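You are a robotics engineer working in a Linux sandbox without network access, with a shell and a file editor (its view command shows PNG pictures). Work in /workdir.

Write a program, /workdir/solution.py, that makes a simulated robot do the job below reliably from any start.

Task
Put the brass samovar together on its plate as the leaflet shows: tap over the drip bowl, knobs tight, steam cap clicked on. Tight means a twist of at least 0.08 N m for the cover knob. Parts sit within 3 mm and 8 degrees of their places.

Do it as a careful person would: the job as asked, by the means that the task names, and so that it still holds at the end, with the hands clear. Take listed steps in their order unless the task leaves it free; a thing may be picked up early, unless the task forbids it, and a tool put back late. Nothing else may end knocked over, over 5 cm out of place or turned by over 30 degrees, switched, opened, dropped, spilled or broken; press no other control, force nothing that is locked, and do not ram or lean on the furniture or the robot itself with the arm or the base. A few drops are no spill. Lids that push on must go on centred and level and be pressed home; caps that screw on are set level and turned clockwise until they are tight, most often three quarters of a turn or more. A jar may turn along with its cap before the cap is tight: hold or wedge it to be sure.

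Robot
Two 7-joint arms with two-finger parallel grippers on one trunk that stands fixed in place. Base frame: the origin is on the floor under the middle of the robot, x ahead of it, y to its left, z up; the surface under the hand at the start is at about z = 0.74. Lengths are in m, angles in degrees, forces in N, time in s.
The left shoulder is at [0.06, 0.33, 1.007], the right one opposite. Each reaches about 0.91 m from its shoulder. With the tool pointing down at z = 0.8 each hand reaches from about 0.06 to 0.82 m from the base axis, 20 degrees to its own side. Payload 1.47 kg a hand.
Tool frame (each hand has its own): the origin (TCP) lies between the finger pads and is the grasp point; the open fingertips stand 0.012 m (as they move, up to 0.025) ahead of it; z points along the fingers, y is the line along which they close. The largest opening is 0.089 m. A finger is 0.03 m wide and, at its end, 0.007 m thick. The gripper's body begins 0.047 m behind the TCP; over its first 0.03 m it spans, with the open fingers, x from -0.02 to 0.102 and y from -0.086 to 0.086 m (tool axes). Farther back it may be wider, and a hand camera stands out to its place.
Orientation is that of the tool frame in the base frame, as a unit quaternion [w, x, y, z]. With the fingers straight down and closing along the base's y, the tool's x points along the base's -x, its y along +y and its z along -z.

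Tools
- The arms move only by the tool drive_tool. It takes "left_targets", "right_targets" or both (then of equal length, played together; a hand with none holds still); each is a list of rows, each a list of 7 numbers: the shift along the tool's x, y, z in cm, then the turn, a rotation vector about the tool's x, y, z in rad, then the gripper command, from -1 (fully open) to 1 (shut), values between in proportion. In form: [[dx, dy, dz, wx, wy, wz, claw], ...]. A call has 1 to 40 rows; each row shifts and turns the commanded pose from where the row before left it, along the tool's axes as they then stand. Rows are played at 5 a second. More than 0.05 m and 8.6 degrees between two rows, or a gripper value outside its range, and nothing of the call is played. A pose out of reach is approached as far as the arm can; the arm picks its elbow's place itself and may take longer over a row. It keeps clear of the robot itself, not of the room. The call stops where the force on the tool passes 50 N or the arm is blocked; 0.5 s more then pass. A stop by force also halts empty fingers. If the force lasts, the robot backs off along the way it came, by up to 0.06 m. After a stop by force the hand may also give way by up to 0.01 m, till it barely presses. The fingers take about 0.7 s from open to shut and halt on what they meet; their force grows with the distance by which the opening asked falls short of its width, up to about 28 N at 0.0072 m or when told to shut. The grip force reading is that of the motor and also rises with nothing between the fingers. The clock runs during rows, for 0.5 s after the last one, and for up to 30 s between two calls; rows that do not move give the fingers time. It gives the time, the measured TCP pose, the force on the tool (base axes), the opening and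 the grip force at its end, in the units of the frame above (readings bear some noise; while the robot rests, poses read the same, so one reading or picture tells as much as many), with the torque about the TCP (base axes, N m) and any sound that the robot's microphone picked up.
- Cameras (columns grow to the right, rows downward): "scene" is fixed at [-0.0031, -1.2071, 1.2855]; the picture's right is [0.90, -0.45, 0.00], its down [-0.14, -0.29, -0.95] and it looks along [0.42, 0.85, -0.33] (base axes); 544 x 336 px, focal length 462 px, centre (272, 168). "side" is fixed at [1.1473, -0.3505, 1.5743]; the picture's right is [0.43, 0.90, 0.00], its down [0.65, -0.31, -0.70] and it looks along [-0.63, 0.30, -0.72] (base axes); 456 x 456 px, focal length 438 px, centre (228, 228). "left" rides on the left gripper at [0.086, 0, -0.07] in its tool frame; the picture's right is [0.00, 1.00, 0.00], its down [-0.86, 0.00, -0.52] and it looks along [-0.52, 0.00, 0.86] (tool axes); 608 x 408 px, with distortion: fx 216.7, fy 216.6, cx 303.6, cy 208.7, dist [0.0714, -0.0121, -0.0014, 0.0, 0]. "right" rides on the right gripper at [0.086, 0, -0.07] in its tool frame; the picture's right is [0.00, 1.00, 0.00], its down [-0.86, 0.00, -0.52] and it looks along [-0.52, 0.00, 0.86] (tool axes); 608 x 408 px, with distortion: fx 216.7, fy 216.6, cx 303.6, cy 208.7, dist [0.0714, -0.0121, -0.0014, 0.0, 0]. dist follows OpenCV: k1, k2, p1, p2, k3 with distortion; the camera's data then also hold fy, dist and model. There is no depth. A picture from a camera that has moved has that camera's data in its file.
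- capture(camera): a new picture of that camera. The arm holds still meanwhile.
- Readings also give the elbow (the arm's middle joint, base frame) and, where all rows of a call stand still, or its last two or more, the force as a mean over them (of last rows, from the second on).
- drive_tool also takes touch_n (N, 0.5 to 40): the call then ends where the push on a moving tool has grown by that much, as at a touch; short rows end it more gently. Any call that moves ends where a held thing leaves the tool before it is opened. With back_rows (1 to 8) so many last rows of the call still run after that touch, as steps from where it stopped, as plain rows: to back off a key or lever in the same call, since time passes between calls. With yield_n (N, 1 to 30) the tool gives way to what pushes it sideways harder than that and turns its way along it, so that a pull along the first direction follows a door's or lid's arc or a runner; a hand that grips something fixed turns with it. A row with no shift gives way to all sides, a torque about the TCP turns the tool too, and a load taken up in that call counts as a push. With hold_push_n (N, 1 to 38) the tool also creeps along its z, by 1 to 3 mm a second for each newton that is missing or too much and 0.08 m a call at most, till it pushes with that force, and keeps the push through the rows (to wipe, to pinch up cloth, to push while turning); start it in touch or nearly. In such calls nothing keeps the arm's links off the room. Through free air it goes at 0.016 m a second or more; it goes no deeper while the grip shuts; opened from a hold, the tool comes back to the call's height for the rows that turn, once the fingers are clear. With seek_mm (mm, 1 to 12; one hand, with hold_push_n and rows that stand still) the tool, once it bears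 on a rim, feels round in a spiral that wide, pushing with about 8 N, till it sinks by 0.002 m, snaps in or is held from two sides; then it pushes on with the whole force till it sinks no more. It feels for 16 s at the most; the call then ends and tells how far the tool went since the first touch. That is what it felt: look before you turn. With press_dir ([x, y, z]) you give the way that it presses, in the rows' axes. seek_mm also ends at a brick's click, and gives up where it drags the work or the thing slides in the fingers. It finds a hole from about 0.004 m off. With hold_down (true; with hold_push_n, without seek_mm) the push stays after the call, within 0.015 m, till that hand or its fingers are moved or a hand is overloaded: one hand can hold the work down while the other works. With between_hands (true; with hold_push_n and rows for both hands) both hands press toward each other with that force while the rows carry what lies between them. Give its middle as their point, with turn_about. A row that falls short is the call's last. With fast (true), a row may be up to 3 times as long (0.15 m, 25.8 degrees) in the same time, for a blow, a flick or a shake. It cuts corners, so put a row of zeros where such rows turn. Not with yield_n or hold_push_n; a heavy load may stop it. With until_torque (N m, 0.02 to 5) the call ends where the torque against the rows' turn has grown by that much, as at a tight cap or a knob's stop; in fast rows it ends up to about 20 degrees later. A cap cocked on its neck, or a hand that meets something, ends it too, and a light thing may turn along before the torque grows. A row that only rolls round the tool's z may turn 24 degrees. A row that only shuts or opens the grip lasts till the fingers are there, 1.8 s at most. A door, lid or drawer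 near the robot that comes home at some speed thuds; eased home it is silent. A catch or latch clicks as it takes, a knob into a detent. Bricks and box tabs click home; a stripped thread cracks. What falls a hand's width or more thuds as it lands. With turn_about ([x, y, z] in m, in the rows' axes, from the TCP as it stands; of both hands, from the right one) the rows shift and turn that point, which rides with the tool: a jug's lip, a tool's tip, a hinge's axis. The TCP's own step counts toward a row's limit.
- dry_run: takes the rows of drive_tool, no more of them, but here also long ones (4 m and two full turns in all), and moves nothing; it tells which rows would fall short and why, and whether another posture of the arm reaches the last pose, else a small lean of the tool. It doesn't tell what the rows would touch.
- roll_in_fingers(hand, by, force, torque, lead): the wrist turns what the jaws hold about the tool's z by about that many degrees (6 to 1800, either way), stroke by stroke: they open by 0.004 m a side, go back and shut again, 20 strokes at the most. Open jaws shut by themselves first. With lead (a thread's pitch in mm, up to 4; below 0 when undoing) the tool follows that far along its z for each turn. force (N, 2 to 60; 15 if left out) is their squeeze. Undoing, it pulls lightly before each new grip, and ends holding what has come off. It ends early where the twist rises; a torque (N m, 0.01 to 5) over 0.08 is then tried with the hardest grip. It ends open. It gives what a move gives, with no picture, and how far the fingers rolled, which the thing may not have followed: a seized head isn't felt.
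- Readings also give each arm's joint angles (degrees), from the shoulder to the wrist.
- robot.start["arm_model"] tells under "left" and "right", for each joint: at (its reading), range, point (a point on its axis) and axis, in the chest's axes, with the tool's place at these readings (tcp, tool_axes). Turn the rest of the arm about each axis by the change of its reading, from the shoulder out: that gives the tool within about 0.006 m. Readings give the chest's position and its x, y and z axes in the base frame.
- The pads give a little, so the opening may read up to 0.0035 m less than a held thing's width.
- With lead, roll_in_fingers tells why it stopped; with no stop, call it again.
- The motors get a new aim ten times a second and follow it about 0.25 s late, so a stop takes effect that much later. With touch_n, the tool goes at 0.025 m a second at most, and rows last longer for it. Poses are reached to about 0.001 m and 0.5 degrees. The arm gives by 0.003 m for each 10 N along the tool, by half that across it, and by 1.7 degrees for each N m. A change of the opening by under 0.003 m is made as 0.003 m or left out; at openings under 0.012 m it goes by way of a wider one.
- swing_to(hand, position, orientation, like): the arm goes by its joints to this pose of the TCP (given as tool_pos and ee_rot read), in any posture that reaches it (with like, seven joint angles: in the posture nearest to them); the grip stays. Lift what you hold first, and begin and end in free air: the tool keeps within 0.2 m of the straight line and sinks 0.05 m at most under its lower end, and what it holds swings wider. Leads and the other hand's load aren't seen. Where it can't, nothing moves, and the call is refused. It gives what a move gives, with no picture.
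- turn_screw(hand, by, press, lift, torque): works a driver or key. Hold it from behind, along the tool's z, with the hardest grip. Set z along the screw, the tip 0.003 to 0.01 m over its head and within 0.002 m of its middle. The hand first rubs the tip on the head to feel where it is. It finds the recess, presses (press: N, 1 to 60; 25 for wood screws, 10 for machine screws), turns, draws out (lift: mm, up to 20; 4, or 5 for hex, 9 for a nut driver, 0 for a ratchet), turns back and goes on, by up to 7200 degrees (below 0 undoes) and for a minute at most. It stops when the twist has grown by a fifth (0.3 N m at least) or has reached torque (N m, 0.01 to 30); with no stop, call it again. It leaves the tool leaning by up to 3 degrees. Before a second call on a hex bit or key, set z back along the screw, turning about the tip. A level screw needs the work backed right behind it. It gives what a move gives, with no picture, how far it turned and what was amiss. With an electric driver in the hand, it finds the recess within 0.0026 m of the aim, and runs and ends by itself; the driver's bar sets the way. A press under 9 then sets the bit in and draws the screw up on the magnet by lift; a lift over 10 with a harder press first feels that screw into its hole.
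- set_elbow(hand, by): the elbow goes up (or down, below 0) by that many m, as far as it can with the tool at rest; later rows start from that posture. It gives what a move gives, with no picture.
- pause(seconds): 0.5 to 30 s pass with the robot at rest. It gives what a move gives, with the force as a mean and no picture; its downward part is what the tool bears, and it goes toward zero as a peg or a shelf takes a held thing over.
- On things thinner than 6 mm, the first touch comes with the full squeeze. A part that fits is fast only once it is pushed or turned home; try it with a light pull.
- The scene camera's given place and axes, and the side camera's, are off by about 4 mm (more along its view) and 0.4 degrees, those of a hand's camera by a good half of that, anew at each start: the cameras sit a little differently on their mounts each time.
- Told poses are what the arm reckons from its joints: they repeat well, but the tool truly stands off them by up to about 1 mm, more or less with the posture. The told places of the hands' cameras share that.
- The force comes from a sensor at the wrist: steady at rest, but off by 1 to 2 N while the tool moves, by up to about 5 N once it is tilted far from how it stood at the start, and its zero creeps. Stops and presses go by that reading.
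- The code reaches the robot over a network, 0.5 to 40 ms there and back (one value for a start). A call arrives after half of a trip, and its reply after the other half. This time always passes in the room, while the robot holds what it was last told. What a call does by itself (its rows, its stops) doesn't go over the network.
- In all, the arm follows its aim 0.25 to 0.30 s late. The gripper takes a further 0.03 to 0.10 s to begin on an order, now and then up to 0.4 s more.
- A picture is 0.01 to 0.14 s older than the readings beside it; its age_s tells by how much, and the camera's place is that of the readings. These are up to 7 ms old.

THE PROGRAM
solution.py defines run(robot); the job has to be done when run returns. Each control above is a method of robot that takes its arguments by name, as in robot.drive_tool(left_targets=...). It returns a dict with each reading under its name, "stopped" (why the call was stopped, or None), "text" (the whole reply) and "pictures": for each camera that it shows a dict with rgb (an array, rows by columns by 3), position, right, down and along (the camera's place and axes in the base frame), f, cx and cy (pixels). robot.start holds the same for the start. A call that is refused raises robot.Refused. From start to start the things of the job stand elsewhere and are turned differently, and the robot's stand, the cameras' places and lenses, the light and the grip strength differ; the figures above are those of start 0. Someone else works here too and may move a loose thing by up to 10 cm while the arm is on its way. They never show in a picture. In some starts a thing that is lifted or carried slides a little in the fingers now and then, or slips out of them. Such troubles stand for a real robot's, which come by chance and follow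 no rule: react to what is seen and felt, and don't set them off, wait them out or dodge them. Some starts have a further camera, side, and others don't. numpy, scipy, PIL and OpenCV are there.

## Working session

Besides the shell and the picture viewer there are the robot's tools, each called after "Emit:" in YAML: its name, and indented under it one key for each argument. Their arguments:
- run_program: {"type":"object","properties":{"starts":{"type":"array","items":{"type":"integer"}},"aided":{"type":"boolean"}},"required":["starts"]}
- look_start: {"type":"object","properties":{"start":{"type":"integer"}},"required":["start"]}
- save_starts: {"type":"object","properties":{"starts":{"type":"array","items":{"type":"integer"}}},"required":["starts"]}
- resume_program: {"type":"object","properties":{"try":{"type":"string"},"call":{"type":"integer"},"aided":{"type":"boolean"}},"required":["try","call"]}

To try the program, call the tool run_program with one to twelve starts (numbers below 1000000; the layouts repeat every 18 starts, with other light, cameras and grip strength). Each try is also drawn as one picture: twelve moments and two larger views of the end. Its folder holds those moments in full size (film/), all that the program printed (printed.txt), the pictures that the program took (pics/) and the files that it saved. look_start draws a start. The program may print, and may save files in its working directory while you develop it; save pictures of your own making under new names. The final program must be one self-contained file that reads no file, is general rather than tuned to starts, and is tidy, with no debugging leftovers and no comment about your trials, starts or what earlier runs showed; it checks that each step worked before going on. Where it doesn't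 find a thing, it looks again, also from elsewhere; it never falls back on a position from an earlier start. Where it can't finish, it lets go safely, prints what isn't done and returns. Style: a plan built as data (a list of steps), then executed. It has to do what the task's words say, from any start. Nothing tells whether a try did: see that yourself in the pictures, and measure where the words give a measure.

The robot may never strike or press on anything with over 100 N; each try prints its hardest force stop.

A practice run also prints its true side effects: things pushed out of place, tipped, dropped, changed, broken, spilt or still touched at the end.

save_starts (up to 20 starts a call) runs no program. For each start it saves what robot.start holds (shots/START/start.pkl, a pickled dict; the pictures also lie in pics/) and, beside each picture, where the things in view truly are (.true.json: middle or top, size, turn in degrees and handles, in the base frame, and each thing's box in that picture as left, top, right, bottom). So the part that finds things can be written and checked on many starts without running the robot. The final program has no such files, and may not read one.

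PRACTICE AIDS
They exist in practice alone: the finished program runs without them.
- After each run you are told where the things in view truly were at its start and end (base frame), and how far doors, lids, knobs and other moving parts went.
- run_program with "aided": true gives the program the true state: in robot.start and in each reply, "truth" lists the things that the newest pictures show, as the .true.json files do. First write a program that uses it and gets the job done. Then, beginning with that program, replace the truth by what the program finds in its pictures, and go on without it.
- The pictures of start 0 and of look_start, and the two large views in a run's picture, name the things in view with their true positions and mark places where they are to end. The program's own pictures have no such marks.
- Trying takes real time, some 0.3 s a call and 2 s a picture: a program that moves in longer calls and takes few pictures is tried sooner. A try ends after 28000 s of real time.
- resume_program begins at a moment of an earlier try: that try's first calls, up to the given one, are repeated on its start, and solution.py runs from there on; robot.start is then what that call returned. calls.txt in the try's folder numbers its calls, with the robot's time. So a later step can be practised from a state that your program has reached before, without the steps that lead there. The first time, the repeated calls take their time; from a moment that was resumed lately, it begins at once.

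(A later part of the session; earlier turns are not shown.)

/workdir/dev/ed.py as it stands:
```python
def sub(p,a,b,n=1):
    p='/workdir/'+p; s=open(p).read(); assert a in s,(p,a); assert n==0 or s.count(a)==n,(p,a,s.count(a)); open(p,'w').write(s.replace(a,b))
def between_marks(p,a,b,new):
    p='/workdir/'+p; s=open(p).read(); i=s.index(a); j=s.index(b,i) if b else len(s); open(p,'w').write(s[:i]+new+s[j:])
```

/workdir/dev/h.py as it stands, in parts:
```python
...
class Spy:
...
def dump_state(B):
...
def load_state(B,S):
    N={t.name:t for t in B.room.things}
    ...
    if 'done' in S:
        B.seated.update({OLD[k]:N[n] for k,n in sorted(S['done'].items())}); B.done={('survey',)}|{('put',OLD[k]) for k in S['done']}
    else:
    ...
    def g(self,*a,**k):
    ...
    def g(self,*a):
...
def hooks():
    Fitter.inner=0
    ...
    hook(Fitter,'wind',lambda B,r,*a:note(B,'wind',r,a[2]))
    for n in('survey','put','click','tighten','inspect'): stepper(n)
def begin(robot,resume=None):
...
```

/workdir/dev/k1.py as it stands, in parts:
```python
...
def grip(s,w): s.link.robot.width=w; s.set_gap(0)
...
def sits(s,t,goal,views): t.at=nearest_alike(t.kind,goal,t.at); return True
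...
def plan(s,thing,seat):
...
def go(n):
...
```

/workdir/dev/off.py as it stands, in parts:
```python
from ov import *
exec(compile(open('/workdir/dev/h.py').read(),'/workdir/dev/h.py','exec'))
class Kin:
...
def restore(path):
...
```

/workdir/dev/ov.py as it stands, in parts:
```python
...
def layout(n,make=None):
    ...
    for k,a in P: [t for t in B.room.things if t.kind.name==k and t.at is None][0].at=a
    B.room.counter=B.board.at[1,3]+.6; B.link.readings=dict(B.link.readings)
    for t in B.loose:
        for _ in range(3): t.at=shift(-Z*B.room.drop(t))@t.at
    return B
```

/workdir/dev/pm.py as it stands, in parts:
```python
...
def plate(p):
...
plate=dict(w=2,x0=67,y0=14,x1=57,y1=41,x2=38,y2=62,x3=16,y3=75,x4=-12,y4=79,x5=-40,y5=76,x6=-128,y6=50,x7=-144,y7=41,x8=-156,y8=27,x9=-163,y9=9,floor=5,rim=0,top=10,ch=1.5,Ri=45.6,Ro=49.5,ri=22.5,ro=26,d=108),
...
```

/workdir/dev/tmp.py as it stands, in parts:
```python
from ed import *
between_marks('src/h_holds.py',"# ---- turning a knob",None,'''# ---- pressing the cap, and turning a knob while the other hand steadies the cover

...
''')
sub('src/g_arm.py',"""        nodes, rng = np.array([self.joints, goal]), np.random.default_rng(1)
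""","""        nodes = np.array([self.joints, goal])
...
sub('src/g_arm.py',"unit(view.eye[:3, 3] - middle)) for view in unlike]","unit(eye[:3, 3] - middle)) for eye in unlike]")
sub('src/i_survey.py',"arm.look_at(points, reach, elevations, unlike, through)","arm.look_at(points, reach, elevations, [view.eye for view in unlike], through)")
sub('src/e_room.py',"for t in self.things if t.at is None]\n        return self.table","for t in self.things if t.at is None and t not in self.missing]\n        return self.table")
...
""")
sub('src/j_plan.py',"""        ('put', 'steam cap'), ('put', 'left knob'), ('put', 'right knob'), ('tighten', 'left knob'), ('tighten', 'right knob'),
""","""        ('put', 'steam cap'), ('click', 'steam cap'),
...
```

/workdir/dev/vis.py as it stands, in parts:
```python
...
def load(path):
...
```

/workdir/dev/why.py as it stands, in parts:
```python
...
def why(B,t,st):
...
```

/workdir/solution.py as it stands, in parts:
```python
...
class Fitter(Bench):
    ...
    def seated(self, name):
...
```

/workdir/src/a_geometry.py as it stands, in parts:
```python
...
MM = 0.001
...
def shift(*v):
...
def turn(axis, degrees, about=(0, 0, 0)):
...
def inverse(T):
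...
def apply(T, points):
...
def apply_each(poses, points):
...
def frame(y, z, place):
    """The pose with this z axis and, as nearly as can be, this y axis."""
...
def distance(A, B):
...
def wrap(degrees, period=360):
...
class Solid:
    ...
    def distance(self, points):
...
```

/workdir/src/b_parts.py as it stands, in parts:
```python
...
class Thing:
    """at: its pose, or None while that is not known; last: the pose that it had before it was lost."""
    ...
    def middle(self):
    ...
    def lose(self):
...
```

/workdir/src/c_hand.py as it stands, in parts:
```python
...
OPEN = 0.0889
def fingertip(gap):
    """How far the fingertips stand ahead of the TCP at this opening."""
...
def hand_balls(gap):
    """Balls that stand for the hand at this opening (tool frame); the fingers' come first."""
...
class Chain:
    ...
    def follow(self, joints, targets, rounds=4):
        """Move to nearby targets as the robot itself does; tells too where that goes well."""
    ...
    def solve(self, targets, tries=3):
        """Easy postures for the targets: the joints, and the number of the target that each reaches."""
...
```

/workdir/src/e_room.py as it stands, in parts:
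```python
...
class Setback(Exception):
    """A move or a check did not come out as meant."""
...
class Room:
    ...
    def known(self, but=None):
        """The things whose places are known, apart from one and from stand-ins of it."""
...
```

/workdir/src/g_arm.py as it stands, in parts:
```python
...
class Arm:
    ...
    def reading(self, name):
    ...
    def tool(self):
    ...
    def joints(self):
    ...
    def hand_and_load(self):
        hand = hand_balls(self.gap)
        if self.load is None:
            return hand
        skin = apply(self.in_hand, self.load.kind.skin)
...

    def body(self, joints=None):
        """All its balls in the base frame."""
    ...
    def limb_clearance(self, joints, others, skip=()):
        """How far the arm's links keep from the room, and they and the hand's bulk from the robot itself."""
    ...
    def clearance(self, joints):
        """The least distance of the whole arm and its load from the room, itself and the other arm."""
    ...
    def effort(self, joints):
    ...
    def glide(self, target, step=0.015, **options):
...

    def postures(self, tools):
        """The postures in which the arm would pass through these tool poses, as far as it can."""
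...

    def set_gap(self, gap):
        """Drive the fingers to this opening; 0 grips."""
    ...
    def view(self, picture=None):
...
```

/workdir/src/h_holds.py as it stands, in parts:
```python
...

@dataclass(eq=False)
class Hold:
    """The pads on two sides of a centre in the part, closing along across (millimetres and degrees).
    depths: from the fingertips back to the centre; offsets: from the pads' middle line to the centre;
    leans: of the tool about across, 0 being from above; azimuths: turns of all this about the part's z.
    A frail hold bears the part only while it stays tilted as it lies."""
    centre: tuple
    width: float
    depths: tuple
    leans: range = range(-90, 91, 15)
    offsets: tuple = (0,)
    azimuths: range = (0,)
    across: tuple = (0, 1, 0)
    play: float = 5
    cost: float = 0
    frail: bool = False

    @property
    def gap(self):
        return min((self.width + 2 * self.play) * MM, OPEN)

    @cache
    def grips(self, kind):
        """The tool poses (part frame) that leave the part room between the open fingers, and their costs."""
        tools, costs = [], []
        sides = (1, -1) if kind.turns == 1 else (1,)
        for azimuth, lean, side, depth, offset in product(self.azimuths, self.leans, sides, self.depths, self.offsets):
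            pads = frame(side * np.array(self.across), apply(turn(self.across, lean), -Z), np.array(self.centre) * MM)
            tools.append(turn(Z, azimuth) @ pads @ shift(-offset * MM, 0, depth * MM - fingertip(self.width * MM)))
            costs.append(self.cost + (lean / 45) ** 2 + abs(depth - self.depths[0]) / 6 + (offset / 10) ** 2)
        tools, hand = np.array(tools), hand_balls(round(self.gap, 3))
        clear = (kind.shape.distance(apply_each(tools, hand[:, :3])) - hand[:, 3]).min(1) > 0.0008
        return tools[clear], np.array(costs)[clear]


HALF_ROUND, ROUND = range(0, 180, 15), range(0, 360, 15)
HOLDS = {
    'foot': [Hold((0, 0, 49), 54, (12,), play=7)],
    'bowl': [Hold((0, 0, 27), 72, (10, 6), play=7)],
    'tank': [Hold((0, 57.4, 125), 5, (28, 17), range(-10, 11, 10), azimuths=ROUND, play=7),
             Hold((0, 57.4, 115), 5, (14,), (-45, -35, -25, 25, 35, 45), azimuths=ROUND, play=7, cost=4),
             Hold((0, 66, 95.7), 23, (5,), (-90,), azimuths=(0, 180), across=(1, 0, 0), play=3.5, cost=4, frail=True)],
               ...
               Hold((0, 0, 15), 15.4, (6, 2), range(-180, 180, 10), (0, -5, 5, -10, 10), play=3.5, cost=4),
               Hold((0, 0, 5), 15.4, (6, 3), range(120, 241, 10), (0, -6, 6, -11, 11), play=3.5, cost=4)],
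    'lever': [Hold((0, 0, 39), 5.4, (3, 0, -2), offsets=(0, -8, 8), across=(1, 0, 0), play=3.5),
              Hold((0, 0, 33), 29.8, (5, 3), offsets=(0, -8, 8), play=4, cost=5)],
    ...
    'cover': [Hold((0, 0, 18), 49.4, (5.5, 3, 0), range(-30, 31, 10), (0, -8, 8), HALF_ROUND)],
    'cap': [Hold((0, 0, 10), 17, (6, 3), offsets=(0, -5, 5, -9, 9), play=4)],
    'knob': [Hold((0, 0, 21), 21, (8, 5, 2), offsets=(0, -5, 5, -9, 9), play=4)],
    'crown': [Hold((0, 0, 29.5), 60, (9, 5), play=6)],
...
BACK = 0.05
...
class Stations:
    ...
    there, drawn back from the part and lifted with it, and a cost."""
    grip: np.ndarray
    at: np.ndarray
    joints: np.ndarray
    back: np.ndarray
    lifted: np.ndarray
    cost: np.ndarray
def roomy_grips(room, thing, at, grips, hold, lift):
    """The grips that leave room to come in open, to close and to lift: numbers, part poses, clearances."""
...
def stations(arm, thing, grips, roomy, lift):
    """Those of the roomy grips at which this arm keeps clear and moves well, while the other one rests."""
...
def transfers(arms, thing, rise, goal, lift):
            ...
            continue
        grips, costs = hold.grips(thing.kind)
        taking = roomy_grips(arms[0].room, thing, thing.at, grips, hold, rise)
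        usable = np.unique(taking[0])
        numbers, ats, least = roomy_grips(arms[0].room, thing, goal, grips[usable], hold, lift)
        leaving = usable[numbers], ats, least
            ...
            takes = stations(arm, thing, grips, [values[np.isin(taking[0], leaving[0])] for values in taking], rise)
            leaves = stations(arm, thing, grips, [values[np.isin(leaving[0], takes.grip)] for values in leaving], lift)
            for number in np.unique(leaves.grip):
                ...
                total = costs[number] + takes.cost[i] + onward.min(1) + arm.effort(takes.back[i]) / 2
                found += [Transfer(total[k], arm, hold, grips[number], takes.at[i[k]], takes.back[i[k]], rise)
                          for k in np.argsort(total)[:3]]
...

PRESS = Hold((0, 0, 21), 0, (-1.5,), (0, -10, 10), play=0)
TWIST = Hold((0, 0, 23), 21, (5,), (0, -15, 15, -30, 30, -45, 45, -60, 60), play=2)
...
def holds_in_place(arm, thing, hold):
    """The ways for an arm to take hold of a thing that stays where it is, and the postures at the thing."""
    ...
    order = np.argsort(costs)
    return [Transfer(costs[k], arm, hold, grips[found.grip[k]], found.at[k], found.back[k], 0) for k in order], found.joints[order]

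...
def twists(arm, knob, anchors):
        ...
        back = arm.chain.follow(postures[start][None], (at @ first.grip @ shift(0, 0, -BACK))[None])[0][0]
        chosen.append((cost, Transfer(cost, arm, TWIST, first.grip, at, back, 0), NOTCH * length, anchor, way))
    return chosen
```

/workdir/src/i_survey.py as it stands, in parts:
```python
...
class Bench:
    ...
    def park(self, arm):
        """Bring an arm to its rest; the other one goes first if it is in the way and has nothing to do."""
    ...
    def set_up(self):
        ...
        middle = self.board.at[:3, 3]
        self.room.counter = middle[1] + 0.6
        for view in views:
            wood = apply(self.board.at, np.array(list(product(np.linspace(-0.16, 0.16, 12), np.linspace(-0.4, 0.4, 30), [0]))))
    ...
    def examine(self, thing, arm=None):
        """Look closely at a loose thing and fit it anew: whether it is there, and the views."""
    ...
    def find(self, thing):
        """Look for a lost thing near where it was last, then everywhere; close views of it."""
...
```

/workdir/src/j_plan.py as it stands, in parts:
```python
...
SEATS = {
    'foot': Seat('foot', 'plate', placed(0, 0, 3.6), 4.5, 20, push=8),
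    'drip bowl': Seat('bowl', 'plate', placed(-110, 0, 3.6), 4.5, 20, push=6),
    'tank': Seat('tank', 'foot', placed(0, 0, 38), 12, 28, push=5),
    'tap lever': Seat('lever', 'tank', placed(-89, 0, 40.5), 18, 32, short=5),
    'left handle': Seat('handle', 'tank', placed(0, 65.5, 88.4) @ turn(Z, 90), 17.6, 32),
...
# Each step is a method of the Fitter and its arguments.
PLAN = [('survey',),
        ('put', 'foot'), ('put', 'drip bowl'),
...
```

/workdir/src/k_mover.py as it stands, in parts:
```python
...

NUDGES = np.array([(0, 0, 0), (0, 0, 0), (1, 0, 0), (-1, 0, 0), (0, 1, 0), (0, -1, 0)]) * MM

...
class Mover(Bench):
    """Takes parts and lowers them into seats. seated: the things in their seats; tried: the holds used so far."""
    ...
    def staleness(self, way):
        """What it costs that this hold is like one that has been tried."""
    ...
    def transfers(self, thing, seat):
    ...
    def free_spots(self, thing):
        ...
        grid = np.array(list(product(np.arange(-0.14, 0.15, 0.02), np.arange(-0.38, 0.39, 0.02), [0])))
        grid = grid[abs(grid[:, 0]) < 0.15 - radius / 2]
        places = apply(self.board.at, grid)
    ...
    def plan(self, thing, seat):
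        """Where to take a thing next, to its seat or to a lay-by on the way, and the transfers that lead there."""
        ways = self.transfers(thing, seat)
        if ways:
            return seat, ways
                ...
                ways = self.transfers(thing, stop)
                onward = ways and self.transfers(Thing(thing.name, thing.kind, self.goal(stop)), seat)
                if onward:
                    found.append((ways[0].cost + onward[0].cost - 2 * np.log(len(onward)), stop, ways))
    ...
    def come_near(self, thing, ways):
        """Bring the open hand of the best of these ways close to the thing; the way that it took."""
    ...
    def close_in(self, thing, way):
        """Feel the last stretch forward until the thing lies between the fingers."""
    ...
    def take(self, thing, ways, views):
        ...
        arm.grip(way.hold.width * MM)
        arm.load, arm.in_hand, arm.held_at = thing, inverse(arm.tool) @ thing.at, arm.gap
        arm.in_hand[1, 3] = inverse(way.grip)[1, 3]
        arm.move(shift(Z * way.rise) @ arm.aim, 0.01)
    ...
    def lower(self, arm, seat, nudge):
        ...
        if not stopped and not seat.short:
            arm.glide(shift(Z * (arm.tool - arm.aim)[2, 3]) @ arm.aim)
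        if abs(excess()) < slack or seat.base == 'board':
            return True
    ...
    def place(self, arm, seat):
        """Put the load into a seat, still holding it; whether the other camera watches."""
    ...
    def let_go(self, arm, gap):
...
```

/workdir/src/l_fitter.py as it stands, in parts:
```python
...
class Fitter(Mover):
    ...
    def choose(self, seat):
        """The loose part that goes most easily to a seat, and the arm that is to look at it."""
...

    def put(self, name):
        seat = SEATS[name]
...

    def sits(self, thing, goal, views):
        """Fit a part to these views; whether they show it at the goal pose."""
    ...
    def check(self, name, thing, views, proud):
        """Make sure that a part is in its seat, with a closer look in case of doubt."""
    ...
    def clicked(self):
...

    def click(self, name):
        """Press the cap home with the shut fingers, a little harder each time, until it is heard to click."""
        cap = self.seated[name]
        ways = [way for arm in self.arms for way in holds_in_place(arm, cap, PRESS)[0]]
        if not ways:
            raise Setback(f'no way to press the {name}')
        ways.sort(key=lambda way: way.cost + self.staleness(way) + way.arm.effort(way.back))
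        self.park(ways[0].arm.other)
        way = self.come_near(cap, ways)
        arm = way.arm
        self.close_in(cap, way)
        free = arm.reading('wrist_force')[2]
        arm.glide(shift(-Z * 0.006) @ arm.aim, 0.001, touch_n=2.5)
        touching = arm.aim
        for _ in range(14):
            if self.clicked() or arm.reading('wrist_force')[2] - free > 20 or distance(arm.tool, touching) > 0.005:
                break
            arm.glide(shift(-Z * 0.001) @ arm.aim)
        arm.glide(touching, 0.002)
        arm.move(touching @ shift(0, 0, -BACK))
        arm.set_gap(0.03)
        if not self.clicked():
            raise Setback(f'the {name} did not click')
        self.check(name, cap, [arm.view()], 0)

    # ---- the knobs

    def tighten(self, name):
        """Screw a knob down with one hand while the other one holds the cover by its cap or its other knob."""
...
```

```bash
cd /workdir/dev; python3 - <<'E'
from ed import *
sub('dev/ov.py',"""    for t in B.loose:
        for _ in range(3)""","""    if n==12: B.loose[10].at=shift(.429,.389,.752)@turn(Z,250); B.loose[2].at=shift(.53,.375,.752)
    for t in B.loose:
        for _ in range(3)""")
E
(python3 k1.py 0,1,2,3,4,6,7 > /tmp/a.txt 2>&1 &  python3 k1.py 9,11,12,13,15,17 > /tmp/b.txt 2>&1; wait); cut -c1-330 /tmp/a.txt /tmp/b.txt
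```

```text
0 ok [] ['LAY:handle 2(43->43)', 'LAY:tube 1(90->90)', 'LAY:cap 1(90->90)', 'l315/0', 'l315/0'] cpu50 t491 calls319 pics104 bad0
1 LEFT ['no way to take the knob 2 tilt 90 at [ 0.53  -0.378  0.763]'] ['LAY:handle 2(158->105)', 'LAY:handle 2(105->30)', 'put left handle c21', 'LAY:handle 1(44->43)', 'LAY:cap 1(90->90)'] cpu59 t327 calls240 pics74 bad0
2 ok [] ['LAY:tank 1(44->44)', 'LAY:lever 1(0->0)', 'LAY:handle 2(63->43)', 'r300/0', 'r60/15'] cpu40 t476 calls317 pics105 bad0
put fire tube: no free way to bring the tube 1
3 ok [] ['LAY:tube 1(89->90)', 'l300/0', 'l315/0'] cpu39 t480 calls306 pics103 bad0
4 ok [] ['LAY:tank 1(0->0)', 'LAY:handle 2(65->43)', 'LAY:cap 1(90->30)', 'put steam cap c13', 'r105/15', 'l120/30'] cpu50 t464 calls322 pics104 bad0
put left handle: no free way to bring the handle 1
6 ok [] ['LAY:handle 2(44->43)', 'l315/0', 'r315/0'] cpu54 t508 calls330 pics106 bad0
7 LEFT ['no way to take the cap 1 tilt 90 at [ 0.507 -0.443  0.76 ]'] ['LAY:handle 2(44->43)'] cpu25 t211 calls149 pics52 bad0
9 ok [] ['LAY:handle 2(59->43)', 'LAY:cap 1(90->90)', 'l285/0', 'l315/0'] cpu44 t495 calls322 pics103 bad0
11 LEFT ['no way to take the handle 2 tilt 58 at [0.467 0.418 0.756]'] ['LAY:handle 1(43->43)'] cpu20 t134 calls98 pics34 bad0
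12 ok [] ['LAY:cap 1(90->90)', 'l300/0', 'l315/0'] cpu42 t471 calls301 pics102 bad0
13 ok [] ['LAY:tank 1(44->44)', 'LAY:handle 2(66->43)', 'LAY:cap 1(90->90)', 'r315/0', 'l315/0'] cpu54 t498 calls325 pics105 bad0
15 ok [] ['LAY:handle 2(64->43)', 'l300/0', 'l300/0'] cpu34 t466 calls304 pics99 bad0
click steam cap: no way to press the steam cap
click steam cap: no way to press the steam cap
click steam cap: no way to press the steam cap
click steam cap: no way to press the steam cap
click steam cap: no way to press the steam cap
click steam cap: no way to press the steam cap
17 LEFT [('click', 'steam cap')] ['LAY:handle 2(160->105)', 'LAY:handle 2(105->30)', 'put left handle c31', 'LAY:handle 1(161->75)', 'LAY:cap 1(90->90)'] cpu59 t360 calls242 pics77 bad0
```

```bash
cd /workdir/dev; python3 w2.py 1:knob_2 7:cap_1 11:handle_2; python3 why.py kin/1.pkl 'right knob' | cut -c1-200; python3 why.py kin/7.pkl 'steam cap'| cut -c1-200;  python3 why.py kin/11.pkl 'right handle'| cut -c1-200; python3 w3.py 1:knob_2 7:cap_1 11:handle_2
```

```text
1 knob 2 90 [ 0.53  -0.378  0.763] near [('board', -1)]
   [ 0.5  4.  -0.3  1.8  5.9 10.7] lean 60 tip z [ 0.531  -0.3796  0.7662]
   [ 1.   4.8 -0.5  2.2  6.  10.7] lean 60 tip z [ 0.5295 -0.3783  0.7697]
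   [-1.1  7.8 -0.9  5.5  8.3 11.5] lean 30 tip z [ 0.5393 -0.3868  0.7566]
7 cap 1 90 [ 0.507 -0.443  0.76 ] near [('board', 0), ('knob 1', 33)]
   [-0.5  7.7 -0.4  2.9 13.3 13.3] lean 15 tip z [ 0.5082 -0.4358  0.7547]
   [-0.3  6.6 -1.   0.2 13.3 13.3] lean 0 tip z [ 0.5084 -0.4347  0.7569]
   [-0.3  3.8 -1.  -0.  12.8 13.3] lean 0 tip z [ 0.5084 -0.4347  0.7539]
11 handle 2 58 [0.467 0.418 0.756] near [('board', 0), ('tube 1', 38)]
   [ 0.3  9.7 -0.  10.3 11.2  9.1] lean 23 tip z [0.4691 0.4184 0.7526]
   [ 0.3  9.7 -0.  10.3 10.7  8.5] lean 23 tip z [0.4691 0.4184 0.7526]
   [ 0.2  8.8 -0.   9.5  9.7  7.5] lean 23 tip z [0.4731 0.4214 0.7526]
   [ 7.2 13.3  7.1 13.3 13.3 12.1] lean 24 tip z [0.4662 0.422  0.7633]
   [ 7.2 13.3  7.1 12.5 10.9  9.1] lean 24 tip z [0.4662 0.422  0.7633]
   [ 6.7 13.3  6.6 13.3 13.3 13.3] lean 27 tip z [0.4658 0.4226 0.765 ]
   [-0.9  2.6 -1.2  1.1  2.1  3.6] lean 67 tip z [0.4565 0.4167 0.7671]
   [-1.8  1.9 -1.8  0.2  1.9  3.4] lean 67 tip z [0.4589 0.4179 0.766 ]
   [-4.4  1.8 -4.4 -2.8  1.5  2.8] lean 67 tip z [0.4558 0.414  0.763 ]
knob 2 tilt 90 [ 0.53  -0.378  0.763] axis [ 0.76 -0.65  0.  ] goal [0.539 0.054 0.923]
 hold (0, 0, 21) 195 leave [-90, -75, -60, -45, -30, -15, 0, 15, 30, 45, 60, 75, 90] take [-30] both 1
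    left take [] leave [-90, -75, -60, -45, -30, -15, 0, 15, 30, 45, 60, 75, 90] both 0
    right take [] leave [-90, -75, -60, -45, -30, -15, 0, 15, 30, 45, 60, 75, 90] both 0
cap 1 tilt 90 [ 0.507 -0.443  0.76 ] axis [ 0.16  0.99 -0.  ] goal [ 0.609 -0.1    0.923]
 hold (0, 0, 10) 130 leave [-90, -75, -60, -45, -30, -15, 0, 15, 30, 45, 60, 75, 90] take [] both 0
    left take [] leave [-45, -30, -15, 15, 30, 45] both 0
    right take [] leave [-90, -75, -60, -45, -30, -15, 0, 15, 30, 45, 60, 75, 90] both 0
handle 2 tilt 58 [0.467 0.418 0.756] axis [0.52 0.67 0.52] goal [0.49  0.023 0.882]
 hold (20.7, 0, 26.6) 2160 leave [-60, -55, -50, -45, -40, -35, -30, -25, -20, -15, -10, -5, 0, 5, 10, 15, 20, 25, 30, 35, 40, 45, 50, 55, 60, 65, 70, 75, 80, 85, 90, 95, 100, 105, 110] take [] both 0
    left take [] leave [-30, -25, -20, -15, -10, -5, 0, 5, 10, 15, 20, 25, 30, 35, 55] both 0
    right take [] leave [-60, -55, -50, -45, -40, -35, -30, -25, -20, -15, -10, -5, 0, 5, 10, 15, 20, 25, 30, 35, 40, 45, 50, 55, 60, 65, 70, 75, 80, 85, 90, 95, 100] both 0
 hold (0, 0, 15) 410 leave [] take [-110, -100, -90, -80, -70, -60, -50] both 0
    left take [] leave [] both 0
    right take [] leave [] both 0
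 hold (0, 0, 5) 244 leave [] take [] both 0
    left take [] leave [] both 0
    right take [] leave [] both 0
```

View /workdir/v/a.png

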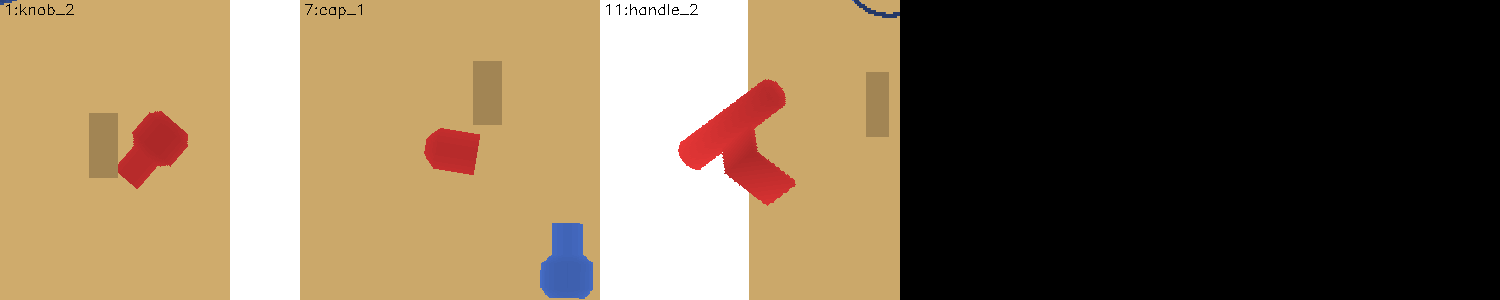

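```bash
cd /workdir/dev; python3 - <<'E'
from ed import *
sub('src/h_holds.py',"""    'cap': [Hold((0, 0, 10), 17, (6, 3), offsets=(0, -5, 5, -9, 9), play=4)],
    'knob': [Hold((0, 0, 21), 21, (8, 5, 2), offsets=(0, -5, 5, -9, 9), play=4)],""",
"""    'cap': [Hold((0, 0, 10), 17, (6, 3), offsets=(0, -5, 5, -9, 9), play=4),
            Hold((0, 0, 8), 17, (4, 2), range(-180, 180, 15), (-9, 9, -13, 13), play=2.5, cost=4),
            Hold((0, 0, 10.5), 21, (5, 3), (0,), (0, -6, 6, -11, 11), across=(0, 0, 1), play=3, cost=4)],
    'knob': [Hold((0, 0, 21), 21, (8, 5, 2), offsets=(0, -5, 5, -9, 9), play=4),
             Hold((0, 0, 21), 21, (4, 2), range(-180, 180, 15), (-9, 9, -13, 13), play=2.5, cost=4),
             Hold((0, 0, 6), 12.6, (4, 2), range(-180, 180, 15), (-10, 10, -13, 13), play=2.5, cost=4),
             Hold((0, 0, 15), 30, (6, 3), (0,), (0, -6, 6, -11, 11), across=(0, 0, 1), play=3, cost=4)],""")
sub('src/h_holds.py',"""        sides = (1, -1) if kind.turns == 1 else (1,)
""","""        sides, down = (1, -1) if kind.turns == 1 or self.across[2] else (1,), -X if self.across[2] else -Z
""")
sub('src/h_holds.py',"apply(turn(self.across, lean), -Z)","apply(turn(self.across, lean), down)")
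E
cat > w4.py <<'E'
from off import *
B=restore('kin/11.pkl'); t=B.loose[9]; h=HOLDS['handle'][1]; g,c=h.grips(t.kind); n,ats,l=roomy_grips(B.room,t,t.at,g,h,.04); T=ats@g[n]; a=B.arms[0]
print(len(T),sorted({tuple(x) for x in T[:,:3,2].round(1).tolist()}))
q,w=a.chain.solve(T,3); print(len(q))
b,gd=a.chain.follow(q,T[w]@shift(0,0,-BACK)); li,g2=a.chain.follow(q,shift(Z*.04)@T[w]); print(gd.sum(),g2.sum(),abs(b-q).max(1).min(),abs(li-q).max(1).min())
print(a.limb_clearance(q,a.other.body(a.other.rest),[t]).max(),q[:5].round())
print(a.chain.low,a.chain.high)
E
python3 w4.py; python3 w2.py 1:knob_2 7:cap_1
```

```text
48 [(0.2, -0.4, -0.9), (0.3, -0.3, -0.9), (0.4, -0.2, -0.9), (0.5, -0.0, -0.8), (0.6, 0.1, -0.8), (0.7, 0.2, -0.7), (0.8, 0.3, -0.5)]
64
36 44 7.265772796532069 6.350753209056215
0.04 [[ -3.   6.  -6. 147. 128.  10.  87.]
 [ -7.   6.  -2. 147. 129.   9.  86.]
 [ -5.   6.  -4. 147. 128.   9.  86.]
 [ -3.   5.  -6. 148. 129.   9.  86.]
 [ -7.   5.  -2. 148. 130.   9.  85.]]
[-175. -116. -175.   -3. -175.  -95. -175.] [175. 118. 175. 157. 175. 178. 175.]
1 knob 2 90 [ 0.53  -0.378  0.763] near [('board', -1)]
   [ 0.5  4.  -0.3  1.8  5.9 10.7] lean 60 tip z [ 0.531  -0.3796  0.7662]
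   [ 1.   4.8 -0.5  2.2  6.  10.7] lean 60 tip z [ 0.5295 -0.3783  0.7697]
   [-1.1  7.8 -0.9  5.5  8.3 11.5] lean 30 tip z [ 0.5393 -0.3868  0.7566]
   [ 2.9 10.3  2.4  3.4 13.3 13.3] lean 0 tip z [ 0.544  -0.3908  0.7589]
   [ 3.8 11.8  2.4  4.7 13.3 13.3] lean 0 tip z [ 0.544  -0.3908  0.7609]
   [ 3.2 11.   2.3  6.7 12.1 13.3] lean 15 tip z [ 0.5433 -0.3902  0.7576]
   [-4.6  3.9 -5.1 -0.7  4.2  7.9] lean 45 tip z [ 0.5308 -0.3795  0.7707]
   [-4.5  9.4 -5.3  1.1  8.1 11.1] lean 45 tip z [ 0.5148 -0.3656  0.7707]
   [-5.  10.5 -5.4  1.6 13.3 13.3] lean 30 tip z [ 0.5135 -0.3645  0.7676]
   [-74.9 -68.3 -74.9 -78.9 -84.9 -91.6] lean 180 tip z [ 0.5224 -0.3867  0.7689]
   [-74.9 -68.3 -74.9 -78.9 -84.9 -91.6] lean 180 tip z [ 0.5224 -0.3867  0.7689]
   [-74.9 -68.3 -74.9 -78.9 -84.9 -91.6] lean 180 tip z [ 0.5257 -0.383   0.7689]
7 cap 1 90 [ 0.507 -0.443  0.76 ] near [('board', 0), ('knob 1', 33)]
   [-0.5  7.7 -0.4  2.9 13.3 13.3] lean 15 tip z [ 0.5082 -0.4358  0.7547]
   [-0.3  6.6 -1.   0.2 13.3 13.3] lean 0 tip z [ 0.5084 -0.4347  0.7569]
   [-0.3  3.8 -1.  -0.  12.8 13.3] lean 0 tip z [ 0.5084 -0.4347  0.7539]
   [ 1.7  8.2  1.3  2.3 13.3 13.3] lean 0 tip z [ 0.5087 -0.4327  0.7579]
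   [ 1.7  6.4  1.3  2.2 13.3 13.3] lean 0 tip z [ 0.5087 -0.4327  0.7559]
   [-0.6  8.3 -0.6  5.2 13.3 13.3] lean 15 tip z [ 0.5086 -0.4337  0.7546]
   [-76.3 -69.7 -76.3 -80.3 -86.3 -93. ] lean 180 tip z [ 0.5179 -0.4449  0.7649]
   [-76.3 -69.7 -76.3 -80.3 -86.3 -93. ] lean 180 tip z [ 0.5179 -0.4449  0.7649]
   [-76.4 -69.7 -76.4 -80.4 -86.4 -93. ] lean 180 tip z [ 0.5129 -0.4441  0.7649]
```

```bash
cd /workdir/dev; cat >> w4.py <<'E'
lc=a.limb_clearance(q,a.other.body(a.other.rest),[t]); lb=a.limb_clearance(b,a.other.body(a.other.rest),[t])
for k in range(0,len(q),4): print(T[w[k],:3,2].round(1),q[k].round(),gd[k],g2[k],lc[k].round(3),lb[k].round(3))
print(B.room.counter,[ (o.name,o.middle.round(2)) for o in B.room.known() if np.linalg.norm(o.middle-t.middle)<.25])
E
python3 w4.py | tail -17
```

```text
[ 0.5 -0.  -0.8] [ -3.   6.  -6. 147. 128.  10.  87.] False False 0.04 0.04
[ 0.5 -0.  -0.8] [ -7.   5.  -2. 148. 130.   9.  85.] False False 0.04 0.04
[ 0.5 -0.  -0.8] [ -3.   6.  -6. 147. 128.  10. -93.] False False 0.04 0.04
[ 0.5 -0.  -0.8] [ -7.   5.  -2. 148. 129.   9. -95.] False False 0.04 0.04
[ 0.3 -0.3 -0.9] [-16.   5.  -1. 148.  57.  24. 149.] False False 0.031 0.018
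[ 0.3 -0.3 -0.9] [-16.   6.  -1. 147.  56.  25. 149.] False True 0.025 0.012
[ 0.3 -0.3 -0.9] [-17.   6.  -0. 147.  56.  24. -31.] False True 0.028 0.015
[ 0.2 -0.4 -0.9] [-18.  10.  -4. 141.  44.  37. 157.] True True 0.005 -0.014
[ 0.2 -0.4 -0.9] [-18.   9.  -3. 142.  44.  36. 157.] True True 0.008 -0.011
[ 0.2 -0.4 -0.9] [-12.   8.  -9. 143.  45.  37. 156.] True True 0.011 -0.008
[ 0.2 -0.4 -0.9] [-18.   9.  -3. 142.  43.  37. 158.] True True 0.006 -0.012
[ 0.2 -0.4 -0.9] [-19.   8.  -3. 143.  43.  36. 158.] True True 0.009 -0.009
[ 0.2 -0.4 -0.9] [-14.  10.  -7. 141.  45.  37. -23.] True True 0.005 -0.014
[ 0.2 -0.4 -0.9] [-20.   8.  -1. 143.  44.  36. -23.] True True 0.011 -0.008
[ 0.2 -0.4 -0.9] [-21.   9.  -0. 141.  42.  37. -22.] True True 0.003 -0.015
[ 0.2 -0.4 -0.9] [-14.   9.  -7. 142.  44.  37. -23.] True True 0.006 -0.012
0.5783692213262273 [('tube 1', array([0.54, 0.36, 0.82])), ('handle 2', array([0.47, 0.42, 0.76]))]
```

```bash
cd /workdir/dev; python3 - <<'E'
from ed import *
between_marks('src/h_holds.py','@dataclass(eq=False)\nclass Hold:','HALF_ROUND, ROUND','''@dataclass(eq=False)
class Hold:
    """The pads on two sides of a centre in the part, closing along across (millimetres and degrees).
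    depths: from the fingertips back to the centre; offsets: from the pads' middle line to the centre;
    leans: of the tool about across, 0 being from above; azimuths: turns of all this about the part's z;
    skews: by how much the closing pads may have to square the part up. A hold that costs over 3 is a last resort,
    and a frail one bears the part only while it stays tilted as it lies."""
    centre: tuple
    width: float
    depths: tuple
    leans: range = range(-90, 91, 15)
    offsets: tuple = (0,)
    azimuths: range = (0,)
    skews: tuple = (0,)
    across: tuple = (0, 1, 0)
    play: float = 5
    cost: float = 0
    frail: bool = False

    @property
    def gap(self):
        return min((self.width + 2 * self.play) * MM, OPEN)

    @cache
    def grips(self, kind):
        """Where the part has room between the open fingers: the tool's poses in the part's frame
        before and after they close, and the costs."""
        found, centre = [], np.array(self.centre) * MM
        sides, down = (1, -1) if kind.turns == 1 or self.across[2] else (1,), -X if self.across[2] else -Z
        for azimuth, lean, side, depth, offset, skew in product(self.azimuths, self.leans, sides, self.depths,
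                                                                self.offsets, self.skews):
            pads = turn(Z, azimuth) @ frame(side * np.array(self.across), apply(turn(self.across, lean), down), centre)
            back = shift(-offset * MM, 0, depth * MM - fingertip(self.width * MM))
            cost = self.cost + (wrap(lean) / 45) ** 2 + abs(depth - self.depths[0]) / 6 + (offset / 10) ** 2 + abs(skew) / 10
            found.append((pads @ turn(X, skew) @ back, pads @ back, cost))
        tools, held, costs = map(np.array, zip(*found))
        hand = hand_balls(round(self.gap, 3))
        clear = (kind.shape.distance(apply_each(tools, hand[:, :3])) - hand[:, 3]).min(1) > 0.0008
        return tools[clear], held[clear], costs[clear]


''')
sub('src/h_holds.py',"""(0, -6, 6, -11, 11), play=3.5, cost=4)],
    'lever'""","""(0, -6, 6, -11, 11), play=3.5, cost=4),
               Hold((0, 0, 15), 15.4, (4,), range(-180, 180, 15), (0, -8, 8), skews=(-25, -15, 15, 25), play=7, cost=4)],
    'lever'""")
sub('src/h_holds.py',"""    grip: np.ndarray
    at: np.ndarray
    back: np.ndarray
    rise: float""","""    grip: np.ndarray
    at: np.ndarray
    back: np.ndarray
    held: np.ndarray = None
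    rise: float = 0""")
sub('src/h_holds.py',"""        grips, costs = hold.grips(thing.kind)
        taking""","""        grips, held, costs = hold.grips(thing.kind)
        taking""")
sub('src/h_holds.py',"goal, grips[usable], hold, lift)","goal, held[usable], hold, lift)")
sub('src/h_holds.py',"leaves = stations(arm, thing, grips,","leaves = stations(arm, thing, held,")
sub('src/h_holds.py',"takes.back[i[k]], rise)","takes.back[i[k]], held[number], rise)")
sub('src/h_holds.py',"""    grips, costs = hold.grips(thing.kind)
    found = stations""","""    grips, _, costs = hold.grips(thing.kind)
    found = stations""")
sub('src/h_holds.py',"found.back[k], 0) for k","found.back[k]) for k")
sub('src/h_holds.py',"first.grip, at, back, 0)","first.grip, at, back)")
sub('src/h_holds.py',"PRESS = Hold((0, 0, 21), 0, (-1.5,), (0, -10, 10), play=0)","PRESS = Hold((0, 0, 21), 0, (-1.5,), (0, -10, 10), play=0), Hold((0, 0, 11), 17, (4,), offsets=(0, -5, 5), play=4)")
sub('src/k_mover.py',"""        arm.load, arm.in_hand, arm.held_at = thing, inverse(arm.tool) @ thing.at, arm.gap
        arm.in_hand[1, 3] = inverse(way.grip)[1, 3]""","""        arm.load, arm.held_at = thing, arm.gap
        arm.in_hand = inverse(arm.tool) @ thing.at @ way.grip @ inverse(way.held) @ np.eye(4)
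        arm.in_hand = inverse(way.held) @ way.grip @ inverse(arm.tool) @ thing.at
        arm.in_hand[1, 3] = inverse(way.held)[1, 3]""")
sub('src/k_mover.py',"""        arm.in_hand = inverse(arm.tool) @ thing.at @ way.grip @ inverse(way.held) @ np.eye(4)
""","")
between_marks('src/l_fitter.py','    def click(self, name):','    # ---- the knobs','''    def click(self, name):
        """Press the cap home, with the shut fingers' tips where they reach it, a little harder each time until it clicks."""
        cap = self.seated[name]
        for hold in PRESS:
            if ways := [way for arm in self.arms for way in holds_in_place(arm, cap, hold)[0]]:
                break
        else:
            raise Setback(f'no way to press the {name}')
        ways.sort(key=lambda way: way.cost + self.staleness(way) + way.arm.effort(way.back))
        self.park(ways[0].arm.other)
        way = self.come_near(cap, ways)
        arm = way.arm
        self.close_in(cap, way)
        free, start = arm.reading('wrist_force')[2], arm.tool
        if hold.width:
            arm.grip(hold.width * MM)
        for _ in range(18):
            if self.clicked() or arm.reading('wrist_force')[2] - free > 20 or distance(arm.tool, start) > 0.007:
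                break
            arm.glide(shift(-Z * 0.001) @ arm.aim)
        arm.unload()
        self.let_go(arm, hold.gap)
        arm.set_gap(0.03)
        if not self.clicked():
            raise Setback(f'the {name} did not click')
        self.check(name, cap, [arm.view()], 0)

''')
sub('src/k_mover.py',"""            arm.glide(shift(Z * (arm.tool - arm.aim)[2, 3]) @ arm.aim)
""","""            arm.unload()
""")
sub('src/g_arm.py',"""    def postures(self, tools):""","""    def unload(self):
        \"\"\"Stop pressing down.\"\"\"
        self.glide(shift(Z * (self.tool - self.aim)[2, 3]) @ self.aim)

    def postures(self, tools):""")
sub('src/i_survey.py',"middle[1] + 0.6\n","middle[1] + 0.61\n")
sub('dev/ov.py',"B.room.counter=B.board.at[1,3]+.6; B.link","B.room.counter=B.board.at[1,3]+.61; B.link")
sub('dev/why.py',"g,c=h.grips","g,_,c=h.grips"); sub('dev/w2.py',"g,c=h.grips","g,_,c=h.grips")
E
cat > k4.py <<'E'
from k1 import *
import traceback
_b=Mover.bring
def bring(s,arm,seat):
    try: _b(s,arm,seat)
    except Setback:
        pickle.dump(dump_state(s),open(f'../runs/kin/b{s.number}.pkl','wb'))
        for a in s.arms: print(a.side,a.joints.round(),a.tool[:3,3].round(3),a.clearance(np.array([a.joints,a.rest])),a.load and a.load.name,seat.base)
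        raise
Mover.bring=bring
for n in sys.argv[1].split(','): go(int(n))
E
(python3 k4.py 1,3,6 > /tmp/a.txt 2>&1 &  python3 k4.py 7,11,17 > /tmp/b.txt 2>&1; wait); cut -c1-330 /tmp/a.txt /tmp/b.txt
```

```text
1 ok [] ['LAY:handle 2(158->105)', 'LAY:handle 2(105->30)', 'put left handle c27', 'LAY:handle 1(44->43)', 'LAY:cap 1(90->90)', 'l300/0', 'l315/0'] cpu82 t515 calls349 pics110 bad0
3 ok [] ['LAY:tube 1(89->90)', 'l300/0', 'l315/0'] cpu45 t469 calls300 pics101 bad0
left [ 66.  50.   9.  72. -42.  57. -83.] [ 0.37  -0.295  0.821] [0.02581509 0.04      ] handle 1 tank
right [ -5. -46.  -1. 126.  -1. 101.  -6.] [ 0.28 -0.36  1.14] [0.03300993 0.03300993] None tank
put left handle: no free way to bring the handle 1
6 ok [] ['LAY:handle 2(44->43)', 'l315/0', 'r315/0'] cpu58 t501 calls326 pics106 bad0
7 ok [] ['LAY:handle 2(44->43)', 'r315/0', 'l315/0'] cpu49 t461 calls304 pics102 bad0
11 ok [] ['LAY:handle 1(43->43)', 'LAY:handle 2(58->43)', 'LAY:cap 1(90->90)', 'put steam cap c12', 'r315/0', 'l315/0'] cpu66 t506 calls331 pics107 bad0
17 LEFT ['no way to take the lid 1 tilt 0 at [0.844 0.014 0.756]'] ['LAY:handle 2(160->105)', 'LAY:handle 2(105->30)', 'put left handle c36', 'LAY:handle 1(161->75)', 'LAY:cap 1(90->90)', 'l60/30', 'l165/15'] cpu84 t467 calls325 pics103 bad0
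```

```bash
cd /workdir/dev; python3 why.py kin/17.pkl 'teapot top' | cut -c1-200; python3 - <<'E'
from why import *
B=restore('kin/17.pkl'); print(B.plate.at[:3,3],B.leaflet.middle)
for n in ('teapot','crown'): B.seated[n].at=B.seated[n].at
t=B.loose[7]; st=SEATS['teapot top']
goal=B.goal(st); B.room.things=[x for x in B.room.things if x not in B.seated.values() or x.name in('board','plate')]
why(B,t,st)
for n in range(18):
    B=layout(n); p=B.plate.at[:3,3]; print(n,p.round(2)[:2],[(t.name,(t.middle-p)[:2].round(2).tolist()) for t in B.loose if abs(t.middle[1]-p[1])<.2 and t.middle[0]>p[0]])
E
```

```text
lid 1 tilt 0 [0.844 0.014 0.756] axis [ 0. -0.  1.] goal [ 0.679 -0.021  1.022]
 hold (0, 0, 25) 40 leave [-90, -75, -60, -45, -30, -15, 0, 15, 30, 45, 60, 75, 90] take [-45, -30, -15, 0, 15, 30, 45, 60] both 30
    left take [] leave [-90, -75, -60, -45, -30, -15, 15, 30, 45, 60, 75, 90] both 0
    right take [] leave [-90, -75, -60, -45, -30, -15, 15, 30, 45, 60, 75, 90] both 0
 hold (0, 0, 8.5) 26 leave [] take [-15, 0, 15] both 0
    left take [] leave [] both 0
    right take [] leave [] both 0
[ 0.67920304 -0.02091375  0.75161698] [ 0.96821129 -0.28850742  0.87163609]
lid 1 tilt 0 [0.844 0.014 0.756] axis [ 0. -0.  1.] goal [ 0.679 -0.021  1.022]
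 hold (0, 0, 25) 40 leave [-90, -75, -60, -45, -30, -15, 0, 15, 30, 45, 60, 75, 90] take [-45, -30, -15, 0, 15, 30, 45, 60] both 30
    left take [45, 60] leave [-90, -75, -60, -45, -30, -15, 15, 30, 45, 60, 75, 90] both 4
    right take [45, 60] leave [-90, -75, -60, -45, -30, -15, 15, 30, 45, 60, 75, 90] both 4
 hold (0, 0, 8.5) 26 leave [-90, -75, -60, -45, -30, -15, 0, 15, 30, 45, 60, 75, 90] take [-15, 0, 15] both 4
    left take [] leave [-90, -75, -60, -45, -30, -15, 15, 30, 45, 60, 75, 90] both 0
    right take [] leave [-90, -75, -60, -45, -30, -15, 15, 30, 45, 60, 75, 90] both 0
0 [ 0.53 -0.02] [('lid 1', [0.15, -0.01])]
1 [0.58 0.03] [('tank 1', [0.17, 0.09]), ('lid 1', [0.11, -0.19])]
2 [ 0.68 -0.07] [('lid 1', [0.08, -0.14])]
3 [0.53 0.13] [('lid 1', [0.14, -0.01])]
4 [ 0.68 -0.07] [('lid 1', [0.1, -0.16])]
5 [0.58 0.03] [('lid 1', [0.12, 0.07])]
6 [0.48 0.08] [('lid 1', [0.08, -0.14])]
7 [ 0.58 -0.07] [('lid 1', [0.11, -0.13])]
8 [0.63 0.03] [('lid 1', [0.17, 0.03])]
9 [0.63 0.13] [('lid 1', [0.08, -0.14])]
10 [ 0.63 -0.02] [('lid 1', [0.08, -0.14])]
11 [ 0.54 -0.02] [('tank 1', [0.16, 0.2]), ('lid 1', [0.08, -0.14])]
12 [ 0.53 -0.02] [('lid 1', [0.08, -0.12])]
13 [ 0.57 -0.08] [('tank 1', [0.18, 0.16]), ('lid 1', [0.13, 0.01])]
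14 [0.53 0.03] [('lid 1', [0.14, 0.07])]
15 [0.61 0.08] [('tank 1', [0.15, 0.19])]
16 [ 0.52 -0.08] [('tank 1', [0.17, 0.19]), ('lid 1', [0.07, -0.17])]
17 [ 0.68 -0.02] [('lid 1', [0.16, 0.04])]
```

```bash
cd /workdir/dev; python3 - <<'E'
from ed import *
sub('src/k_mover.py',"grid = grid[abs(grid[:, 0]) < 0.15 - radius / 2]","grid = grid[(abs(grid[:, 0]) < 0.15 - radius / 2) & (abs(grid[:, 1]) > SHADOW + 0.02)]")
sub('src/k_mover.py',"""        \"\"\"Where to take a thing next, to its seat or to a lay-by on the way, and the transfers that lead there.\"\"\"
        ways = self.transfers(thing, seat)
        if ways:""","""        \"\"\"Where to take a thing next, to its seat (if any) or to a lay-by on the way, and the transfers that lead there.\"\"\"
        ways = seat and self.transfers(thing, seat)
        if ways:""")
sub('src/k_mover.py',"""                onward = ways and self.transfers(Thing(thing.name, thing.kind, self.goal(stop)), seat)
""","""                onward = self.transfers(Thing(thing.name, thing.kind, self.goal(stop)), seat) if ways and seat else ways
""")
sub('src/k_mover.py',"NUDGES = ","SHADOW = 0.11\nNUDGES = ")
between_marks('src/l_fitter.py','    def put(self, name):','    def sits(self','''    def advance(self, thing, seat, arm=None):
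        """Take a thing to its seat, or else to a lay-by; views of it if it is in its seat."""
        there, views = self.examine(thing, arm)
        if not there:
            thing.lose()
            views = self.find(thing)
        stop, ways = self.plan(thing, seat)
        way = self.take(thing, ways, views)
        watching = self.place(way.arm, stop)
        self.let_go(way.arm, way.hold.gap)
        return [arm.view() for arm in (way.arm, way.arm.other)[:1 + watching]] if stop is seat else None

    def clear(self):
        """Move the parts that lie on the plate or behind it, where the samovar will bar the way to them."""
        for thing in self.loose:
            if thing.at is not None and thing.kind.name not in ('foot', 'bowl', 'tank'):
                x, y, _ = apply(inverse(self.plate.at), thing.middle)
                if abs(y) < SHADOW and x > 0 or self.plate.kind.shape.distance(np.array([(x, y, 0)]))[0] < 0.02:
                    self.advance(thing, None)

    def put(self, name):
        seat = SEATS[name]
        thing, arm = self.choose(seat)
        self.link.sounds.clear()
        for _ in range(5):
            if views := self.advance(thing, seat, arm):
                self.check(name, thing, views, seat.proud)
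                self.seated[name] = thing
                return
        raise Setback(f'the {thing.name} could not be brought into a useful position')

''')
sub('src/j_plan.py',"PLAN = [('survey',),","PLAN = [('survey',), ('clear',),")
sub('src/g_arm.py',"""        if self.load is None:
            return np.zeros(len(joints))""","""        \"\"\"How far a big load leans in these postures.\"\"\"
        if self.load is None or self.load.kind.shape.radius < 0.045:
            return np.zeros(len(joints))""")
sub('dev/h.py',"B.done={('survey',)}|","B.done={('survey',),('clear',)}|")
sub('dev/h.py',"('survey','put',","('survey','clear','put',")
E
(python3 k1.py 0,1,2,3,4,5,6,7,8 > /tmp/a.txt 2>&1 &  python3 k1.py 9,10,11,12,13,14,15,16,17 > /tmp/b.txt 2>&1; wait); cut -c1-330 /tmp/a.txt /tmp/b.txt
```

```text
0 ok [] ['LAY:lid 1(0->0)', 'LAY:handle 2(43->43)', 'LAY:tube 1(90->90)', 'r315/0', 'l315/0'] cpu53 t511 calls333 pics106 bad0
1 ok [] ['LAY:handle 2(158->105)', 'LAY:handle 2(105->30)', 'put left handle c27', 'LAY:handle 1(44->43)', 'LAY:cap 1(90->90)', 'l300/0', 'l315/0'] cpu81 t515 calls348 pics110 bad0
2 ok [] ['LAY:tank 1(44->44)', 'LAY:lever 1(0->0)', 'LAY:handle 2(63->43)', 'r300/0', 'r60/15'] cpu46 t471 calls318 pics106 bad0
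3 ok [] ['LAY:lid 1(22->0)', 'LAY:tube 1(89->90)', 'l300/0', 'l315/0'] cpu51 t493 calls315 pics105 bad0
4 ok [] ['LAY:tank 1(0->0)', 'LAY:handle 2(65->43)', 'LAY:cap 1(90->30)', 'put steam cap c30', 'r105/15', 'l120/30'] cpu69 t463 calls322 pics104 bad0
5 ok [] ['LAY:lid 1(0->0)', 'LAY:tube 1(90->90)', 'r315/0', 'l315/0'] cpu45 t484 calls314 pics105 bad0
put left handle: no free way to bring the handle 1
6 ok [] ['LAY:handle 2(44->43)', 'l315/0', 'r315/0'] cpu52 t501 calls326 pics106 bad0
7 ok [] ['LAY:handle 2(44->43)', 'r315/0', 'l315/0'] cpu45 t460 calls303 pics102 bad0
8 ok [] ['LAY:lid 1(0->0)', 'LAY:tube 1(90->90)', 'l60/15', 'l300/0'] cpu44 t459 calls306 pics105 bad0
9 ok [] ['LAY:handle 2(59->43)', 'LAY:cap 1(90->90)', 'l285/0', 'l315/0'] cpu53 t492 calls321 pics103 bad0
10 ok [] ['LAY:handle 2(158->105)', 'put right handle c18', 'LAY:cap 1(90->90)', 'r60/15', 'l315/0'] cpu66 t465 calls316 pics105 bad0
11 ok [] ['LAY:handle 1(43->43)', 'LAY:handle 2(58->43)', 'LAY:cap 1(90->90)', 'r315/0', 'l315/0'] cpu65 t506 calls331 pics107 bad0
12 ok [] ['l300/0', 'l315/0'] cpu44 t459 calls290 pics99 bad0
13 ok [] ['LAY:lid 1(28->0)', 'LAY:tank 1(44->44)', 'LAY:handle 2(66->43)', 'LAY:cap 1(90->90)', 'r315/0', 'l315/0'] cpu60 t511 calls334 pics108 bad0
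14 ok [] ['LAY:lid 1(22->0)', 'LAY:handle 1(159->45)', 'put right handle c19', 'LAY:cap 1(90->90)', 'l315/0', 'l315/0'] cpu77 t504 calls331 pics105 bad0
15 ok [] ['LAY:handle 2(64->43)', 'l300/0', 'l300/0'] cpu37 t465 calls304 pics99 bad0
16 ok [] ['LAY:handle 1(43->43)', 'r315/0', 'l300/0'] cpu57 t457 calls299 pics102 bad1
17 ok [] ['LAY:lid 1(0->0)', 'LAY:handle 2(160->105)', 'LAY:handle 2(105->30)', 'put left handle c35', 'LAY:handle 1(161->75)', 'LAY:cap 1(90->90)', 'l60/30', 'l165/15'] cpu81 t520 calls365 pics113 bad0
```

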